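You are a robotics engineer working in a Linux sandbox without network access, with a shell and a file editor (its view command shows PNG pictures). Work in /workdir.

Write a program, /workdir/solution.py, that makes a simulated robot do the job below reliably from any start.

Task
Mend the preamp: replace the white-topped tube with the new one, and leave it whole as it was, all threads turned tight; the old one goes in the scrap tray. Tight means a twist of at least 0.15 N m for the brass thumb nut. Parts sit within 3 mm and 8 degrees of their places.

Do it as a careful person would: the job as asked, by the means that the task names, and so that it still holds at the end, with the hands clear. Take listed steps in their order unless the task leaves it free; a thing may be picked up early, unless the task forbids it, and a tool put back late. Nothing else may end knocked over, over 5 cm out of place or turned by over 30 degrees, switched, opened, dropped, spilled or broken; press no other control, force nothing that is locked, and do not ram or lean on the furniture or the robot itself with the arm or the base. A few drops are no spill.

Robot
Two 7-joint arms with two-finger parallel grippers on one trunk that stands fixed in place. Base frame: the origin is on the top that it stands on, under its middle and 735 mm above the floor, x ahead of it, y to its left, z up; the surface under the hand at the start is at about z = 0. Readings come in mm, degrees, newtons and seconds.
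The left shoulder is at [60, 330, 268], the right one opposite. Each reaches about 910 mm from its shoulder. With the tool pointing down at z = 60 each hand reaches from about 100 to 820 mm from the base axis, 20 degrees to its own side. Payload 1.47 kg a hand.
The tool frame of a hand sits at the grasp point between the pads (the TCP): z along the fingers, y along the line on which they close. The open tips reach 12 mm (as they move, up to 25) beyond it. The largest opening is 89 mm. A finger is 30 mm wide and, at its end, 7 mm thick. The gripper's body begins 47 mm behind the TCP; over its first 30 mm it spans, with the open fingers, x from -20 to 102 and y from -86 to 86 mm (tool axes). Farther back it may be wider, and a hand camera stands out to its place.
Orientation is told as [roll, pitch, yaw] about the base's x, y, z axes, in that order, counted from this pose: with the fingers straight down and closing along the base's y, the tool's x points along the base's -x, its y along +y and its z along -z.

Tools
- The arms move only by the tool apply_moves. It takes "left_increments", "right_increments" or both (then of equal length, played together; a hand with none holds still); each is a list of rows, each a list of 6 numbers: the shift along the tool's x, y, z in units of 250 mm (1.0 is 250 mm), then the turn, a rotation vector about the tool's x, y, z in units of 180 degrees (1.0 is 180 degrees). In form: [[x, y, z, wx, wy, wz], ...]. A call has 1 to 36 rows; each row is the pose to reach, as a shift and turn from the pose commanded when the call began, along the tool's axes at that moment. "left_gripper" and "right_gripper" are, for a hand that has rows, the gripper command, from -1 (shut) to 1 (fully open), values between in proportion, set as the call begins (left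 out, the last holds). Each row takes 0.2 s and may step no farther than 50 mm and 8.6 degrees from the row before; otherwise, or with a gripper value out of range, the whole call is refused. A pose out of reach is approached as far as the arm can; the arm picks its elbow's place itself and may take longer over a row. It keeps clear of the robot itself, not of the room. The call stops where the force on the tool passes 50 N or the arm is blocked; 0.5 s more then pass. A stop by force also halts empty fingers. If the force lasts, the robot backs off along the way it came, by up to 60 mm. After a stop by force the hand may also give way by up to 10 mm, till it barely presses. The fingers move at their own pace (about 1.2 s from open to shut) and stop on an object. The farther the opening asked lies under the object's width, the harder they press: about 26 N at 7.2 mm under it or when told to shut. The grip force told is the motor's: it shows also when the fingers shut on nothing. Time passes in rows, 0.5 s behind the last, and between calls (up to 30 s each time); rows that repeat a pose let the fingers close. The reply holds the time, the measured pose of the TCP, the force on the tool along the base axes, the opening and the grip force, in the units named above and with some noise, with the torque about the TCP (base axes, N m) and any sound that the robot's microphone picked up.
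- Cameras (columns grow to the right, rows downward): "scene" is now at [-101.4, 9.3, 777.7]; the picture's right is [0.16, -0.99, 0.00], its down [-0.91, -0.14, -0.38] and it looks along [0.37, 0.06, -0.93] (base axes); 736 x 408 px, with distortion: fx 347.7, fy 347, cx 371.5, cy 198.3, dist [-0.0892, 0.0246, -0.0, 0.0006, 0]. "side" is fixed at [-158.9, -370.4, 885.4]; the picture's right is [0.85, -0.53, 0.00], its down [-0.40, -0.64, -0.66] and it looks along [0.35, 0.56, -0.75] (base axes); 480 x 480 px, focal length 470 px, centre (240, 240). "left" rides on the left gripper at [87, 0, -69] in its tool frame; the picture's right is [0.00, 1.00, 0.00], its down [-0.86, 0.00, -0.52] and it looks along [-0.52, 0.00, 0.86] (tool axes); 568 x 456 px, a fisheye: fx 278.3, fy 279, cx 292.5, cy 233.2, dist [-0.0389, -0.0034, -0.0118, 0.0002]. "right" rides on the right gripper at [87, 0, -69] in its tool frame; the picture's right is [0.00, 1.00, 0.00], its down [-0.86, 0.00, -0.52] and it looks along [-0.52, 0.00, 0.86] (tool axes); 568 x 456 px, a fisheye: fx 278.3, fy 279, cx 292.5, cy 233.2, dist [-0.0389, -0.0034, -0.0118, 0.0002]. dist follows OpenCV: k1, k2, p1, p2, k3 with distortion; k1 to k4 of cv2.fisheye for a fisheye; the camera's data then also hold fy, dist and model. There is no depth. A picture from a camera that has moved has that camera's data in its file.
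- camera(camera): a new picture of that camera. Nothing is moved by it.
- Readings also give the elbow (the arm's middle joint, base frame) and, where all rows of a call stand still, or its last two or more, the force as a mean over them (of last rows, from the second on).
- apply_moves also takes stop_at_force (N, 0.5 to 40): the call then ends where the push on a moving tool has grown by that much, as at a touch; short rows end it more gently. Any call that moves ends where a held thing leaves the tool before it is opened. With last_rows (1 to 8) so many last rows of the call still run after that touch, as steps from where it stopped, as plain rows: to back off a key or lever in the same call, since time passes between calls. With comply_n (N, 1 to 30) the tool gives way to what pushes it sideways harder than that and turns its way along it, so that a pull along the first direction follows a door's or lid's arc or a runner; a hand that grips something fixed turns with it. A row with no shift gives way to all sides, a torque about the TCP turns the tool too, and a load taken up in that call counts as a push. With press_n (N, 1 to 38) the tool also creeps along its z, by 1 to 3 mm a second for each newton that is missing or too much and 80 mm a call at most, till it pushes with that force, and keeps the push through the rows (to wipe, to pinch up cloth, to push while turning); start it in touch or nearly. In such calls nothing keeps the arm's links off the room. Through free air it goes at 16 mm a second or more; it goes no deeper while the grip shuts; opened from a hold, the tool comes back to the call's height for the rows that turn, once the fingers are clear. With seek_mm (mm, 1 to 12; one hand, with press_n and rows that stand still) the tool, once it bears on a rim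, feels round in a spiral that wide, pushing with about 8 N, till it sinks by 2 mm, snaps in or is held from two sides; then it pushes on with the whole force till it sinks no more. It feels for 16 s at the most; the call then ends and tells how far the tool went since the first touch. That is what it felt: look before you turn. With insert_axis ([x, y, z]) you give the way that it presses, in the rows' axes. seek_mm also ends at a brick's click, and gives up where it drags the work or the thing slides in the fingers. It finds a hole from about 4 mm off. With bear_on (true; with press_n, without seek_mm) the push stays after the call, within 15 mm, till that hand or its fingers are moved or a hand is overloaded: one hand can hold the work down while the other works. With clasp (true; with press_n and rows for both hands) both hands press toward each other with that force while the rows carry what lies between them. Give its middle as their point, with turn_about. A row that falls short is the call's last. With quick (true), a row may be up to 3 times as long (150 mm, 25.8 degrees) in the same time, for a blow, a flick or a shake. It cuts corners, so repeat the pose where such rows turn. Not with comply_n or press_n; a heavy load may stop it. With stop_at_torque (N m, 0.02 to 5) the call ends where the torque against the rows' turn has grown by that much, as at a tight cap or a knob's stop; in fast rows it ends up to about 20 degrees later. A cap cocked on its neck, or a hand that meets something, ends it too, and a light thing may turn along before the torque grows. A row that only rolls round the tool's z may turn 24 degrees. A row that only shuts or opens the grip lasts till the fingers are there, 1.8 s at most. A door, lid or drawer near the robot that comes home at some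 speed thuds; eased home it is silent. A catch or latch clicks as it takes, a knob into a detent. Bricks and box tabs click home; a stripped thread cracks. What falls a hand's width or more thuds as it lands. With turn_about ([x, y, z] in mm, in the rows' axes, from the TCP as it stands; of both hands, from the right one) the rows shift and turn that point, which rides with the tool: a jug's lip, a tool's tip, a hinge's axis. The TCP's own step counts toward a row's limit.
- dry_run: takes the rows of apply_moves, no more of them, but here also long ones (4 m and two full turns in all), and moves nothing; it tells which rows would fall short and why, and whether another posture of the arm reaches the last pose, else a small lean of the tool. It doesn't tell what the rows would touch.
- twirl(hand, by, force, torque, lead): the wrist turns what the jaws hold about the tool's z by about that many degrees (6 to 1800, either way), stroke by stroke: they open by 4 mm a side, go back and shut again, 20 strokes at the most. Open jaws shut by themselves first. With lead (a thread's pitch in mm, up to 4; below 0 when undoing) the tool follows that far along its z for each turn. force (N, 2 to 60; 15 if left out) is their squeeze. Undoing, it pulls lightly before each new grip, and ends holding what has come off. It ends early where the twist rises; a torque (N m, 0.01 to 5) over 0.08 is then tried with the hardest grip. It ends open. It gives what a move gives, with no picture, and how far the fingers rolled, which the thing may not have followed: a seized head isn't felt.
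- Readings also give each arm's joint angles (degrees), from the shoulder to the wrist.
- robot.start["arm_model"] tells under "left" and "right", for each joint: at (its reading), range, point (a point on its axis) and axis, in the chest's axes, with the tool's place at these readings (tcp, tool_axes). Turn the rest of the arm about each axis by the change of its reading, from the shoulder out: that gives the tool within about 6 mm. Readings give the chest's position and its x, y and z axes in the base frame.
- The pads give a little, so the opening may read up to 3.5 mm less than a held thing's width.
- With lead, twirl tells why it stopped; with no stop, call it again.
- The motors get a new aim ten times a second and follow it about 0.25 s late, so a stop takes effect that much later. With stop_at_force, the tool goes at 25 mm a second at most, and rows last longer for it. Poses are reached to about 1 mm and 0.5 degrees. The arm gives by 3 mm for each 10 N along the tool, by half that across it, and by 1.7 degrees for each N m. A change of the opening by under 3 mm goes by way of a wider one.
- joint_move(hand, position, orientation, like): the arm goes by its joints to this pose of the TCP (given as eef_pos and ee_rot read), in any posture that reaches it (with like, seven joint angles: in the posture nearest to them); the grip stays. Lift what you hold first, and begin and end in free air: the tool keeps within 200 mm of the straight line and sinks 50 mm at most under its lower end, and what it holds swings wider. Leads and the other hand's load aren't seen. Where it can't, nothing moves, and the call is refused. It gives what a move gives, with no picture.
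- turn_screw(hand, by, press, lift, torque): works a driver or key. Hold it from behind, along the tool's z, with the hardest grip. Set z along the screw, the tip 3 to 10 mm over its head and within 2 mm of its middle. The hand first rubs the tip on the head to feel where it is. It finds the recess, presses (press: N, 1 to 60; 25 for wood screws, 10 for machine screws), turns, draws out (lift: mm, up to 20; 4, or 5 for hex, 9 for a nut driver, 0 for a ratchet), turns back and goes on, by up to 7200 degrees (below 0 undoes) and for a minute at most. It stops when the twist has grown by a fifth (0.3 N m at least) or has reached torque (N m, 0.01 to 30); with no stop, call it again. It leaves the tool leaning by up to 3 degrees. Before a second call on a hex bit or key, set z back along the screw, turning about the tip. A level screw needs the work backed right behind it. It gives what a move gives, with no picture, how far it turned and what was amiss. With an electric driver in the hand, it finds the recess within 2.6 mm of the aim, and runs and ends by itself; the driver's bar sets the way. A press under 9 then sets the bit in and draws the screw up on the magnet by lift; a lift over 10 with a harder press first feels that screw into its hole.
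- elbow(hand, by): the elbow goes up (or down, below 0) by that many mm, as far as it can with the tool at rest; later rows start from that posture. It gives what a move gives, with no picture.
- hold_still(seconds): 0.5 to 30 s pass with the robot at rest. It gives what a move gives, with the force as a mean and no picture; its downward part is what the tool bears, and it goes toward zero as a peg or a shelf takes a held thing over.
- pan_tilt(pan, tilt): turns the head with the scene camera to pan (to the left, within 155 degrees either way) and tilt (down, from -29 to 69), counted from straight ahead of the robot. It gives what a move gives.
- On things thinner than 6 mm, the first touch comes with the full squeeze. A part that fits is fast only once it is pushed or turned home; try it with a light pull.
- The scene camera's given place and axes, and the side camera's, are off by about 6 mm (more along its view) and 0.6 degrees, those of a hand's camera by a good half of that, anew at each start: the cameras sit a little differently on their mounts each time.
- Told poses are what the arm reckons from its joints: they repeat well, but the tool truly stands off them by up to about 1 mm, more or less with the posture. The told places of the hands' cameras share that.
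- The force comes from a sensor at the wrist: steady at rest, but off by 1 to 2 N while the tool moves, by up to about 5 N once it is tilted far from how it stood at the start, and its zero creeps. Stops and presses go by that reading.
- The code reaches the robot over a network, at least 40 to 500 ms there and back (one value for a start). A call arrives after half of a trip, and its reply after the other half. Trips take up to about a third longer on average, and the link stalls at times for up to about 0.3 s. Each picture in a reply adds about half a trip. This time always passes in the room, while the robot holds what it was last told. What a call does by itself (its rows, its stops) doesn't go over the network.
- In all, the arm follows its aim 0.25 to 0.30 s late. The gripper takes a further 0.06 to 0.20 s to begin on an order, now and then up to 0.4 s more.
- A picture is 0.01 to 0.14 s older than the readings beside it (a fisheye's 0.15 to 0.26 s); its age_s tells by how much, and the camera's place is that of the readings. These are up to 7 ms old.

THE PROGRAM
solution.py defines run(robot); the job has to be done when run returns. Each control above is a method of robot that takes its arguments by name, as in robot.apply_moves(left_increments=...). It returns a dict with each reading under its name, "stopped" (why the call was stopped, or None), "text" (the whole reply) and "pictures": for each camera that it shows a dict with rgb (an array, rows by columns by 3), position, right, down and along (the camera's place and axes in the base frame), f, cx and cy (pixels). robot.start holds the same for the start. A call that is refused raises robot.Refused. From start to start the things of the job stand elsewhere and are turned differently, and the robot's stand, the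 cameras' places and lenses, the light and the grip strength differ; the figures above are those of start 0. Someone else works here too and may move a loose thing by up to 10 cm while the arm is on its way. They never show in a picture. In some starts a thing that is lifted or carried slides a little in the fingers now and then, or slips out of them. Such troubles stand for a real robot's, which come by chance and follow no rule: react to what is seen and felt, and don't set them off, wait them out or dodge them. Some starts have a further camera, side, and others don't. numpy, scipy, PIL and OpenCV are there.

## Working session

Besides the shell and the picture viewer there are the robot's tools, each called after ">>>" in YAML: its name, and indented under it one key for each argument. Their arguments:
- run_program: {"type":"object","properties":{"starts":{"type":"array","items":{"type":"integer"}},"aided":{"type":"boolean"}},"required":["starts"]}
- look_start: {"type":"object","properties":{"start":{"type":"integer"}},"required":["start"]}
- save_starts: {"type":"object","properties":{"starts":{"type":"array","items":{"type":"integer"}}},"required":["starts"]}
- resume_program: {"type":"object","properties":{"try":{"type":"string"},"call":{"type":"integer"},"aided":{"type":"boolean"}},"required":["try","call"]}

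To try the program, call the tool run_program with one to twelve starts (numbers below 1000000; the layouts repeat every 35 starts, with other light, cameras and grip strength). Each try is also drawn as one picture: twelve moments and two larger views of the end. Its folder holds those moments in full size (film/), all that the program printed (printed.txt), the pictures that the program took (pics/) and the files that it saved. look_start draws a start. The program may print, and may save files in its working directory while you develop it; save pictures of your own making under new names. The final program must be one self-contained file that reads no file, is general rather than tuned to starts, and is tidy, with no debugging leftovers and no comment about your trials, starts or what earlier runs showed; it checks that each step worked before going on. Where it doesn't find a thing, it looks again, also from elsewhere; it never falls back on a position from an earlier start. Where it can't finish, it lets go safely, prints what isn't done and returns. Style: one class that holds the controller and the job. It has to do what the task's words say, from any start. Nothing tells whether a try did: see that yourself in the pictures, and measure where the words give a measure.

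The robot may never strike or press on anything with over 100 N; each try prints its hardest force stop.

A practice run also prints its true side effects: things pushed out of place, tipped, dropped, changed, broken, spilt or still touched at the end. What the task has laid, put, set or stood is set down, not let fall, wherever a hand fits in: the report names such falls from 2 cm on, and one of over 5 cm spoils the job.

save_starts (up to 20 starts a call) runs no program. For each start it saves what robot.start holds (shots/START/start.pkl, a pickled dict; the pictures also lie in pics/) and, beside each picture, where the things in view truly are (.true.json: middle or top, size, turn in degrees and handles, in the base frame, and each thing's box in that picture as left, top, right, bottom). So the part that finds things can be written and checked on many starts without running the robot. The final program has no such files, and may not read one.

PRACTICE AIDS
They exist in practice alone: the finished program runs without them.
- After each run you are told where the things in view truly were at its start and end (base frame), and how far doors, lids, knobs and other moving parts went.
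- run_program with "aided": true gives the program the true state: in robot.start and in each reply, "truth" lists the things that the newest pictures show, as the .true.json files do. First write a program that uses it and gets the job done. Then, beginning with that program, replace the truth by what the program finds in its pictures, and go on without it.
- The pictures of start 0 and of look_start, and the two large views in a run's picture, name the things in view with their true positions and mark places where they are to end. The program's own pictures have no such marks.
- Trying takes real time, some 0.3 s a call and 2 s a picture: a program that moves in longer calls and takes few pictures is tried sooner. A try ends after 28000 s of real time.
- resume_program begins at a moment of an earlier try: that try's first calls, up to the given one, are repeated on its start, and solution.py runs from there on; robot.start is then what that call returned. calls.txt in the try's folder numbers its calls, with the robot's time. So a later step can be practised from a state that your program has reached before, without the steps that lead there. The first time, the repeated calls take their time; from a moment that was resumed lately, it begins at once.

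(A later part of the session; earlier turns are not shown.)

```bash
cd /workdir && ls -la . src runs | head -80 && cat src/a_head.py
```

```text
.:
total 112
drwxr-xr-x  9 agent agent  4096 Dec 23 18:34 .
drwxr-xr-x 22 root  root   4096 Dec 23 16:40 ..
drwxr-xr-x  2 agent agent  4096 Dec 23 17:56 __pycache__
-rw-r--r--  1 agent agent   907 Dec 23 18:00 crop1.py
-rw-r--r--  1 agent agent  1878 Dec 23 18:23 dat.py
-rw-r--r--  1 agent agent  4689 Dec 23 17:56 lib.py
-rw-r--r--  1 agent agent   561 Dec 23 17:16 mont.py
drwxr-xr-x  2 agent agent  4096 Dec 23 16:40 pics
drwxr-xr-x 29 agent agent  4096 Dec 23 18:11 runs
-rw-r--r--  1 agent agent   151 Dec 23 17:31 sh.sh
drwxr-xr-x 37 agent agent  4096 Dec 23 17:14 shots
-rw-r--r--  1 agent agent  1174 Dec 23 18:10 solution.py
drwxr-xr-x  2 agent agent  4096 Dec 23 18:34 src
drwxr-xr-x  3 agent agent  4096 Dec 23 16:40 start0
-rw-r--r--  1 agent agent   652 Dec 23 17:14 summ.py
-rw-r--r--  1 agent agent  1194 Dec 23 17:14 summ2.py
-rw-r--r--  1 agent agent   967 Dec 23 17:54 t1.py
-rw-r--r--  1 agent agent   678 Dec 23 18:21 t2.py
-rw-r--r--  1 agent agent   519 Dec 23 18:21 t3.py
-rw-r--r--  1 agent agent  3312 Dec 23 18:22 t4.py
-rw-r--r--  1 agent agent   395 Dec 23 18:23 t5.py
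-rw-r--r--  1 agent agent   827 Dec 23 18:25 t6.py
drwxr-xr-x  2 agent agent  4096 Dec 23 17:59 v
-rw-r--r--  1 agent agent 12917 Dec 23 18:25 vis.py

runs:
total 116
drwxr-xr-x 29 agent agent 4096 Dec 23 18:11 .
drwxr-xr-x  9 agent agent 4096 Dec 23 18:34 ..
drwxr-xr-x  4 agent agent 4096 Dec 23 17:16 003_start0
drwxr-xr-x  4 agent agent 4096 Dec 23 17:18 004_start0
drwxr-xr-x  4 agent agent 4096 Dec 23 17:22 005_start0
drwxr-xr-x  4 agent agent 4096 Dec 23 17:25 006_start0
drwxr-xr-x  4 agent agent 4096 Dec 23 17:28 007_start0
drwxr-xr-x  4 agent agent 4096 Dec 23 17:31 008_start0
drwxr-xr-x  4 agent agent 4096 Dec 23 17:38 009_start0
drwxr-xr-x  4 agent agent 4096 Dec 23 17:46 010_start0
drwxr-xr-x  4 agent agent 4096 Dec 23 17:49 011_start0
drwxr-xr-x  4 agent agent 4096 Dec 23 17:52 012_start0
drwxr-xr-x  4 agent agent 4096 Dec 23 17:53 013_start0
drwxr-xr-x  4 agent agent 4096 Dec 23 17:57 014_start0
drwxr-xr-x  4 agent agent 4096 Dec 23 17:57 014_start1
drwxr-xr-x  4 agent agent 4096 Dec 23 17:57 014_start10
drwxr-xr-x  4 agent agent 4096 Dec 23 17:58 014_start11
drwxr-xr-x  4 agent agent 4096 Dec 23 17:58 014_start13
drwxr-xr-x  4 agent agent 4096 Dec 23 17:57 014_start18
drwxr-xr-x  4 agent agent 4096 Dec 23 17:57 014_start19
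drwxr-xr-x  4 agent agent 4096 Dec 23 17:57 014_start2
drwxr-xr-x  4 agent agent 4096 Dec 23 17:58 014_start22
drwxr-xr-x  4 agent agent 4096 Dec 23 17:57 014_start24
drwxr-xr-x  4 agent agent 4096 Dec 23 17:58 014_start34
drwxr-xr-x  4 agent agent 4096 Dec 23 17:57 014_start6
drwxr-xr-x  4 agent agent 4096 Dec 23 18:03 015_start0
drwxr-xr-x  4 agent agent 4096 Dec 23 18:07 016_start0
drwxr-xr-x  4 agent agent 4096 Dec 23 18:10 017_start0
drwxr-xr-x  4 agent agent 4096 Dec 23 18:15 018_start0

src:
total 28
drwxr-xr-x 2 agent agent  4096 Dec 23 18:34 .
drwxr-xr-x 9 agent agent  4096 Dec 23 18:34 ..
-rw-r--r-- 1 agent agent  8133 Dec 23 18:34 a_head.py
-rw-r--r-- 1 agent agent 10586 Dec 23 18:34 b_see.py
"""Mends the preamp: swaps its white-topped tube for the new one and closes it up again.

Lengths are in mm and angles in degrees. A "place" is (x, y, turn) on the table. The preamp's own
axes start in the middle of its cage: u points to its back and v to its left.
"""
from types import SimpleNamespace as Record

import cv2
import numpy as np
from scipy.optimize import least_squares
from scipy.spatial.transform import Rotation

UP = np.array([0.0, 0.0, 1.0])
HANDS = ("right", "left")

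# Heights over the table.
MAT, TRAY_FLOOR, TRAY_RIM, CHASSIS, SOCKET_TOP, CAGE_TOP, STUD_TOP = 9, 4, 28, 39, 51, 123, 135
# The preamp's parts, in its own axes.
BOARD = (-60, 120), (-240, 240)
BODY = (-45, 105), (-105, 105)
CAGE = (-28, 28), (-83, 83)
TRAY = (-57, 57), (-42, 42)
STUDS = {"left nut": 68, "right nut": -68}
SOCKETS = (-26, 26)
CAGE_HEIGHT, NUT_HEIGHT, NUT_RADIUS, THREAD_TURNS, PITCH = 84, 13, 12.2, 6, 1.0
# A tube, along its axis: pins, brown base, glass, and a dome round DOME.
PINS, BASE, DOME, TUBE_LENGTH, BASE_RADIUS, GLASS_RADIUS = 11, 29.5, 60.3, 74, 14.6, 13.7
# Where parts wait on the free end of the mat, in the board's axes.
WAITING = {"cage": (-15, -207), "new tube": (85, -208), "left nut": (48, -140),
           "right nut": (98, -140)}
# How far the TCP is over the underside of what the hand holds from above.
NUT_HOLD, TUBE_HOLD, CAGE_HOLD = 27.5, 65, 83
# The hand's turn against the preamp as a tube goes in: clear of the posts, red mark in view.
FITTING_TURN = 52
TIGHT = 0.25  # N m, with a margin over what is asked
LEFT_ARM_PARKED = (-155, 25, 0, 95, 0, 60, 0)
LEFT_ARM_READY = (-25, -25, 0, 115, 0, 90, 60)
HAND_CAMERA = np.array([87.0, 0.0, -69.0])


# ---------------------------------------------------------------------------------- geometry

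def unit(v):
    return v / (np.linalg.norm(v, axis=-1, keepdims=True) + 1e-9)


def heading(angle):
    a = np.radians(angle)
    return np.stack([np.cos(a), np.sin(a), np.zeros_like(a)], -1)


def bearing(v):
    return np.degrees(np.arctan2(v[1], v[0]))


def leaning(azimuth, tilt):
    """The direction that leans from the vertical by tilt toward azimuth."""
    t = np.radians(tilt)[..., None]
    return heading(azimuth) * np.sin(t) + UP * np.cos(t)


def wrapped(angle):
    return (angle + 180) % 360 - 180


def turned(axis, angle):
    return Rotation.from_rotvec(np.asarray(axis) * angle, degrees=True).as_matrix()


def turn_between(a, b):
    """The rotation vector from orientation a to b, in the axes of a."""
    return Rotation.from_matrix(a.T @ b).as_rotvec(degrees=True)


def aligning(a, b):
    """The least rotation that takes direction a to b."""
    return turned(unit(np.cross(a, b)), np.degrees(np.arccos(np.clip(a @ b, -1, 1))))


def downward(yaw):
    """The tool's axes with the fingers straight down."""
    return turned(UP, yaw) @ np.diag([-1.0, 1.0, -1.0])


def grid(*axes):
    return np.stack(np.meshgrid(*axes, indexing="ij"), -1).astype(float)


def placed(place, points):
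    """Points given in a thing's own axes, for one place of it or for many."""
    place, points = np.asarray(place, float)[..., None, :], np.asarray(points, float)
    c, s = np.cos(np.radians(place[..., 2])), np.sin(np.radians(place[..., 2]))
    u, v, z = points[..., 0], points[..., 1], points[..., 2]
    return np.stack([place[..., 0] + c * u - s * v, place[..., 1] + s * u + c * v, z + 0 * c], -1)


def rim(shape, z, spacing=10):
    """Points round a rectangle, and their outward normals."""
    points, normals = [], []
    for k in (0, 1):
        low, high = shape[1 - k]
        for t in np.linspace(low + 5, high - 5, int((high - low) / spacing) + 1):
            for side, sign in zip(shape[k], (-1, 1)):
                points.append((side, t, z) if k == 0 else (t, side, z))
                normals.append((sign, 0, 0) if k == 0 else (0, sign, 0))
    return np.array(points, float), np.array(normals, float)


def block(place, u, v, z, corner=0):
    """An upright box with rounded corners."""
    middle = placed(place, [[np.mean(u), np.mean(v), np.mean(z)]])[0]
    return Record(middle=middle, axes=turned(UP, place[2]), corner=corner, top=z[1],
                  half=np.ptp([u, v, z], axis=1) / 2)


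def post(point, radius, z):
    return block((point[0], point[1], 0), (-radius, radius), (-radius, radius), z, radius)


def outside(a, b):
    """The signed distance from a shape, given the distances along two of its axes."""
    return np.hypot(np.maximum(a, 0), np.maximum(b, 0)) + np.minimum(np.maximum(a, b), 0)


def beside(solid, points):
    """The signed distance of points from a solid, as seen from above."""
    d = np.abs((points - solid.middle) @ solid.axes) - solid.half + solid.corner
    return outside(d[..., 0], d[..., 1]) - solid.corner


def distance(solid, points):
    return outside(beside(solid, points), np.abs(points[..., 2] - solid.middle[2]) - solid.half[2])


def hidden(solids, eye, points):
    """Which points the solids hide from the eye."""
    covered = np.zeros(points.shape[:-1], bool)
    for solid in solids:
        start, way = (eye - solid.middle) @ solid.axes, (points - eye) @ solid.axes + 1e-9
        half = solid.half - np.array([0.2, 0.2, 0]) * solid.corner
        a, b = (-half - start) / way, (half - start) / way
        covered |= np.minimum(a, b).max(-1).clip(0) < np.maximum(a, b).min(-1).clip(None, 1)
    return covered


def tip_reach(opening):
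    return float(np.interp(opening, [12, 25, 35, 50, 70, 89], [25, 24.8, 24.2, 22.3, 18.4, 11.8]))


def shell(x, y, z, far_y=None, spacing=7):
    """Points on a box whose width may change from y at z[0] to far_y at z[1]."""
    far_y = far_y or y
    counts = [int(abs(b - a) / spacing) + 2 for a, b in (x, far_y, z)]
    s = grid(*[np.linspace(0, 1, n) for n in counts]).reshape(-1, 3)
    a, b, c = s[((s == 0) | (s == 1)).any(1)].T
    across = (1 - c) * (y[0] + b * (y[1] - y[0])) + c * (far_y[0] + b * (far_y[1] - far_y[0]))
    return np.c_[x[0] + a * (x[1] - x[0]), across, z[0] + c * (z[1] - z[0])]


def hand_shape(opening):
    """The hand's convex parts in the tool's axes: (fingers, the rest, what its camera can't see)."""
    tip, pad = tip_reach(opening), opening / 2
    finger = [shell((-15, 15), (pad, pad + 7), (tip, tip - 12)),
              shell((-15, 15), (pad, pad + 13), (tip - 12, tip - 42))]
    knuckle = [shell((-18, 18), (pad, pad + 14), (tip - 42, tip - 72), (pad - 5, pad + 43), 10),
               shell((-18, 18), (pad - 5, pad + 48), (tip - 72, tip - 90), spacing=12)]
    body = [shell((-22, 38), (-52, 52), (-47, -160), spacing=14)]
    behind = [shell((68, 112), (-15, 15), (-66, -106), spacing=12),
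              shell((38, 68), (-15, 15), (-85, -130), spacing=15),
              shell((-58, -22), (-30, 30), (-88, -127), spacing=14)]
    return (finger + [part * [1, -1, 1] for part in finger],
            knuckle + [part * [1, -1, 1] for part in knuckle] + body, behind)


def tube_shape(centre, axis):
    a = unit(np.cross(axis, [0.6, 0.8, 0.01]))
    ring = heading(np.arange(0, 360, 45.0))[:, :2] @ np.array([a, np.cross(axis, a)])
    profile = ((0, 9), (PINS, 15), (BASE, 15), (45, 14), (DOME, 14), (TUBE_LENGTH, 3))
    return np.vstack([centre + axis * (t - TUBE_LENGTH / 2) + r * ring for t, r in profile])


def climb(score, start, span, rounds=5, steps=2):
    """Finds the best of a score over ever finer grids; the score takes many tries at once."""
    best, span = np.array(start, float), np.array(span, float)
    moves = grid(*[np.linspace(-1, 1, 2 * steps + 1) if s else [0] for s in span])
    for _ in range(rounds):
        tries = best + moves.reshape(-1, len(span)) * span
        values = np.concatenate([score(tries[i:i + 4000]) for i in range(0, len(tries), 4000)])
        best, span = tries[np.argmax(values)], span / 2
    return best, values.max()


def peaks(values, count):
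    """Flat indices of the highest local peaks of a map."""
    values = values.astype(np.float32)
    top = (values >= cv2.dilate(values, np.ones((7, 7), np.uint8))) & (values > 0)
    return sorted(np.flatnonzero(top), key=lambda i: -values.flat[i])[:count]
```

```bash
cd /workdir && cat src/b_see.py
```

```text
# ---------------------------------------------------------------------------------- pictures

def make_view(picture):
    """A picture as three tones (log light, log red over green, log green over blue)."""
    rgb = picture["rgb"].astype(np.float32)
    soft = np.log(cv2.GaussianBlur(rgb, (0, 0), 1.0) + 6)
    light = np.log(cv2.GaussianBlur(rgb, (0, 0), 0.6).mean(2) + 6)
    eye = np.array(picture["position"], float)
    axes = np.array([picture["right"], picture["down"], picture["along"]], float)
    return Record(tones=np.dstack([light, soft[..., 0] - soft[..., 1], soft[..., 1] - soft[..., 2]]),
                  eye=eye, axes=axes, told=(eye, axes), fisheye=picture.get("model") == "fisheye",
                  focal=np.array([picture["f"], picture.get("fy", picture["f"])], np.float32),
                  middle=np.array([picture["cx"], picture["cy"]], np.float32),
                  dist=[float(k) for k in picture.get("dist", [0] * 5)])


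def remount(view, mount):
    """Corrects a hand camera's told place by its shift and turn on the mount."""
    view.eye = view.told[0] + view.tool @ mount[:3]
    view.axes = view.told[1] @ turned(view.tool @ mount[3:], 1).T


def project(view, points):
    x, y, z = np.moveaxis(((points - view.eye) @ view.axes.T).astype(np.float32), -1, 0)
    k = view.dist
    if view.fisheye:
        r = np.hypot(x, y) + 1e-6
        angle = np.minimum(np.arctan2(r, z), 1.3)
        q = angle * angle
        scale = angle * (1 + q * (k[0] + q * (k[1] + q * (k[2] + q * k[3])))) / r
    else:
        z = np.maximum(z, 1)
        q = (x * x + y * y) / (z * z)
        scale = (1 + q * (k[0] + q * (k[1] + q * k[4]))) / z
    return np.stack([x * scale, y * scale], -1) * view.focal + view.middle


def sample(view, points):
    """The tones that the view shows at points; NaN where it doesn't show them."""
    pixels = project(view, points).astype(np.float32)
    flat = pixels.reshape(-1, 2)
    padded = np.pad(flat, ((0, -len(flat) % 512), (0, 0))).reshape(-1, 512, 2)
    tones = cv2.remap(view.tones, padded, None, cv2.INTER_LINEAR, borderValue=(np.nan,) * 3)
    return tones.reshape(-1, 3)[:len(flat)].reshape(pixels.shape[:-1] + (3,))


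def lightness(tones):
    return tones[..., 0]


def darkness(tones):
    return -tones[..., 0]


def greyness(tones):
    return -tones[..., 2]


def redness(tones):
    return np.clip((tones[..., 1] - tones[..., 2] - 0.3) / 0.6, 0, 1)


def brassiness(tones):
    """Yellow, or the glare that a nut's face throws back."""
    yellow, glare = (tones[..., 2] - tones[..., 1] - 0.3) / 0.5, (tones[..., 0] - 5.35) / 0.15
    return np.clip(np.maximum(yellow, glare), 0, 1)


def tint(tones):
    """Reddish above zero and greenish below; wood and grey come out alike."""
    return tones[..., 1] - 0.55 * tones[..., 2]


def brownness(view, tones):
    brown = np.clip((tint(tones) - view.cast) / 0.1, -0.5, 1)
    return brown * (tones[..., 1] < 0.6) * (tones[..., 0] < view.level)


def mean_seen(values, prior):
    """The mean over the last axis of what was seen, drawn toward zero where that is little."""
    return np.nansum(values, -1) / (np.isfinite(values).sum(-1) + prior)


def edge_steps(view, points, normals, look, gap, solids=()):
    """How much more of a look there is just inside an outline than just outside it."""
    step = look(sample(view, points - gap * normals)) - look(sample(view, points + gap * normals))
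    skyline = ((view.eye - points) * normals).sum(-1) < 8
    return np.where(skyline & ~hidden(solids, view.eye, points), np.tanh(step / 0.3), np.nan)


def outline_score(views, places, shape, z, look, gap, solids=()):
    """How well a rectangle's edge shows at each of these places."""
    own, outward = rim(shape, z, max(4 * gap, 6))
    points = placed(places, own)
    normals = placed(places, own + outward) - points
    steps = [edge_steps(view, points, normals, look, gap, solids) for view in views]
    return mean_seen(np.concatenate(steps, -1), len(own) / 4)


def nut_score(views, tops, gap, solids=()):
    """How well a nut's top face shows round each of these points."""
    ring, tops = heading(np.arange(0, 360, 15.0)), tops[:, None]
    terms = []
    for view in views:
        hub, face, edge, beyond = (sample(view, tops + ring * r)
                                   for r in (2.9, 5.5, NUT_RADIUS - gap, NUT_RADIUS + gap))
        step = 0.7 * (brassiness(edge) - brassiness(beyond)) + lightness(edge - beyond)
        term = (np.tanh(step) + 0.5 * np.tanh(2 * lightness(face - hub))
                + 0.5 * (brassiness(face) + brassiness(edge) - 1.5)) / 1.5
        terms.append(np.where(hidden(solids, view.eye, tops), np.nan, term))
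    return mean_seen(np.concatenate(terms, -1), 4)


def tube_evidence(view, centres, axes, gap, solids):
    """Sums and weights for each of a tube's features, for many poses of it."""
    sight = unit(view.eye - centres)
    end_on = (sight * axes).sum(-1)
    side_on = np.sqrt((1 - end_on ** 2).clip(1e-4))
    sight, axis, centre = sight[:, None], axes[:, None], centres[:, None]
    side = unit(np.cross(axis, sight))
    front = np.cross(side, axis)

    def at(along, radius=0.0, angle=0.0):
        along, angle = np.asarray(along)[..., None], np.radians(angle)[..., None]
        outward = side * np.sin(angle) + front * np.cos(angle)
        return centre + axis * (along - TUBE_LENGTH / 2) + radius * outward

    def edge(points, normals, signed=False):
        across = unit(normals) * gap
        along = np.cross(across, sight)
        d, e = (sample(view, points + way) - sample(view, points - way) for way in (across, along))
        size = [np.sqrt((x * x * np.float32([1, 2, 2])).sum(-1)) for x in (d, e)]
        return np.tanh((lightness(d) if signed else size[0]) / 0.25) - 0.7 * np.tanh(size[1] / 0.25)

    def ripple(points):
        return np.tanh(np.abs(np.diff(lightness(sample(view, points)))) / 0.3)

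    flanks, fan, circle = np.repeat([90, -90], 4), np.arange(-75, 76, 25), np.arange(-150, 151, 30)
    outward = np.sign(flanks)[:, None] * side
    bend, round_ = np.radians(fan)[:, None], np.radians(circle)[:, None]
    rising = np.cross(sight, side * np.cos(bend) - front * np.sin(bend))
    ball = np.cross(sight, side) * np.cos(round_) + side * np.sin(round_)
    dome = edge(at(DOME) + GLASS_RADIUS * ball, ball)
    wall = at(np.repeat([16, 24], 3), BASE_RADIUS, np.tile([-40, 0, 40], 2))
    gaudy = np.abs(sample(view, at([30, 40, 50, 60]))[..., 1] - view.cast - 0.1)
    free = ~hidden(solids, view.eye, at([18, 42, 62])).T
    features = [
        (edge(at(np.tile([33, 40, 47, 54], 2), GLASS_RADIUS, flanks), outward), side_on * free[1]),
        (edge(at(np.tile([13, 18, 23, 28], 2), BASE_RADIUS, flanks), outward), side_on * free[0]),
        (np.where((np.abs(circle) < 100) | (end_on[:, None] > 0.6), dome, np.nan), free[2]),
        (edge(at(BASE, 14.2, fan), rising, True), (2 * side_on).clip(0, 1) * free[0]),
        (edge(at(PINS, BASE_RADIUS, fan), -rising, True), side_on * free[0]),
        (brownness(view, sample(view, wall)), side_on ** 2 * free[0]),
        (ripple(at(62) + 8 * ball), free[2]),
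        (ripple(at(5, 10, np.arange(-60, 61, 20))), ((0.6 - end_on) / 0.4).clip(0, 1) * free[0]),
        (-np.clip((gaudy - 0.3) / 0.2, 0, 1), free[1])]
    nearness = (300 / np.linalg.norm(view.eye - centres, axis=-1)).clip(0, 1.5)
    return np.array([[np.nan_to_num(values).mean(-1) * weight * nearness for values, weight in features],
                     [np.isfinite(values).mean(-1) * weight * nearness for values, weight in features]])


def tube_score(views, centres, axes, gap, solids=()):
    """How well a tube shows in each of these poses."""
    total, weight = sum(tube_evidence(view, centres, axes, gap, solids) for view in views)
    return np.array([1, 1, 1, 1, 0.5, 1, 0.5, 0.5, 2]) @ (total / (weight + 0.6)) / 6.5


def whiteness(views, tube):
    """How bright and even a tube's dome is: high for a white top and low for a mirror one."""
    values = []
    for view in views:
        dome = tube.centre + tube.axis * (DOME + 3 - TUBE_LENGTH / 2)
        spots = grid(*[np.linspace(-6, 6, 7)] * 2).reshape(-1, 2) @ view.axes[:2]
        light = lightness(sample(view, dome + spots))
        values.append(light.mean() - view.level - 2 * light.std())
    return mean_seen(np.array(values), 1e-6)


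def mark_bearing(views, tube, solids=()):
    """The way that the red mark on a standing tube's base faces, or None if it doesn't show."""
    angles = np.arange(0, 360, 1.5)
    outward = heading(angles) @ aligning(UP, tube.axis).T
    along = np.array([15, 18, 21, 24])[:, None, None] - TUBE_LENGTH / 2
    wall = tube.centre + tube.axis * along + BASE_RADIUS * outward
    votes = []
    for view in views:
        facing = outward @ unit(np.cross(np.cross(tube.axis, view.eye - tube.centre), tube.axis))
        red = np.nan_to_num(tint(sample(view, wall)) - view.cast) * ~hidden(solids, view.eye, wall)
        red = red.mean(0) * (facing > 0.25)
        if red.max() > 0.25:
            near = np.abs(wrapped(angles - angles[red.argmax()])) < 25
            share = (red - red.max() / 2).clip(0) * near * facing
            votes.append(unit(share @ heading(angles)) * red.max() * facing[red.argmax()] ** 2)
    return bearing(np.sum(votes, 0)) if votes else None


def caged_preamp(views):
    """The place that looks most like two brass nuts on a dark cage, and how much it does."""
    plane = grid(np.arange(60, 560, 2), np.arange(-300, 600, 2), [CAGE_TOP + NUT_HEIGHT])[:, :, 0]
    radius = np.linalg.norm(grid(np.arange(-22, 23, 2), np.arange(-22, 23, 2)), axis=-1)
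    core, ring = (m / m.sum() for m in (radius <= 10, (radius > 16) & (radius <= 22)))
    total = 0
    for view in views:
        tones = sample(view, plane)
        brass = np.nan_to_num(brassiness(tones))
        dark = np.nan_to_num(np.clip((view.level - 0.1 - lightness(tones)) / 0.3, 0, 1))
        spot = cv2.filter2D(brass, -1, core - ring) * cv2.filter2D(dark, -1, ring)
        total = total + np.sqrt(cv2.dilate(spot.clip(0), np.ones((7, 7), np.uint8)))
    total = cv2.GaussianBlur(total, (0, 0), 2)
    pairs = []
    for turn in range(-90, 90, 2):
        dx, dy, _ = heading(turn + 90.0) * STUDS["left nut"] / 2
        both = np.minimum(*[cv2.warpAffine(total, np.array([[1, 0, s * dy], [0, 1, s * dx]]),
                                           total.shape[::-1]) for s in (1, -1)])
        pairs.append((np.r_[plane.reshape(-1, 3)[both.argmax(), :2], turn], both.max()))
    return max(pairs, key=lambda pair: pair[1])
```

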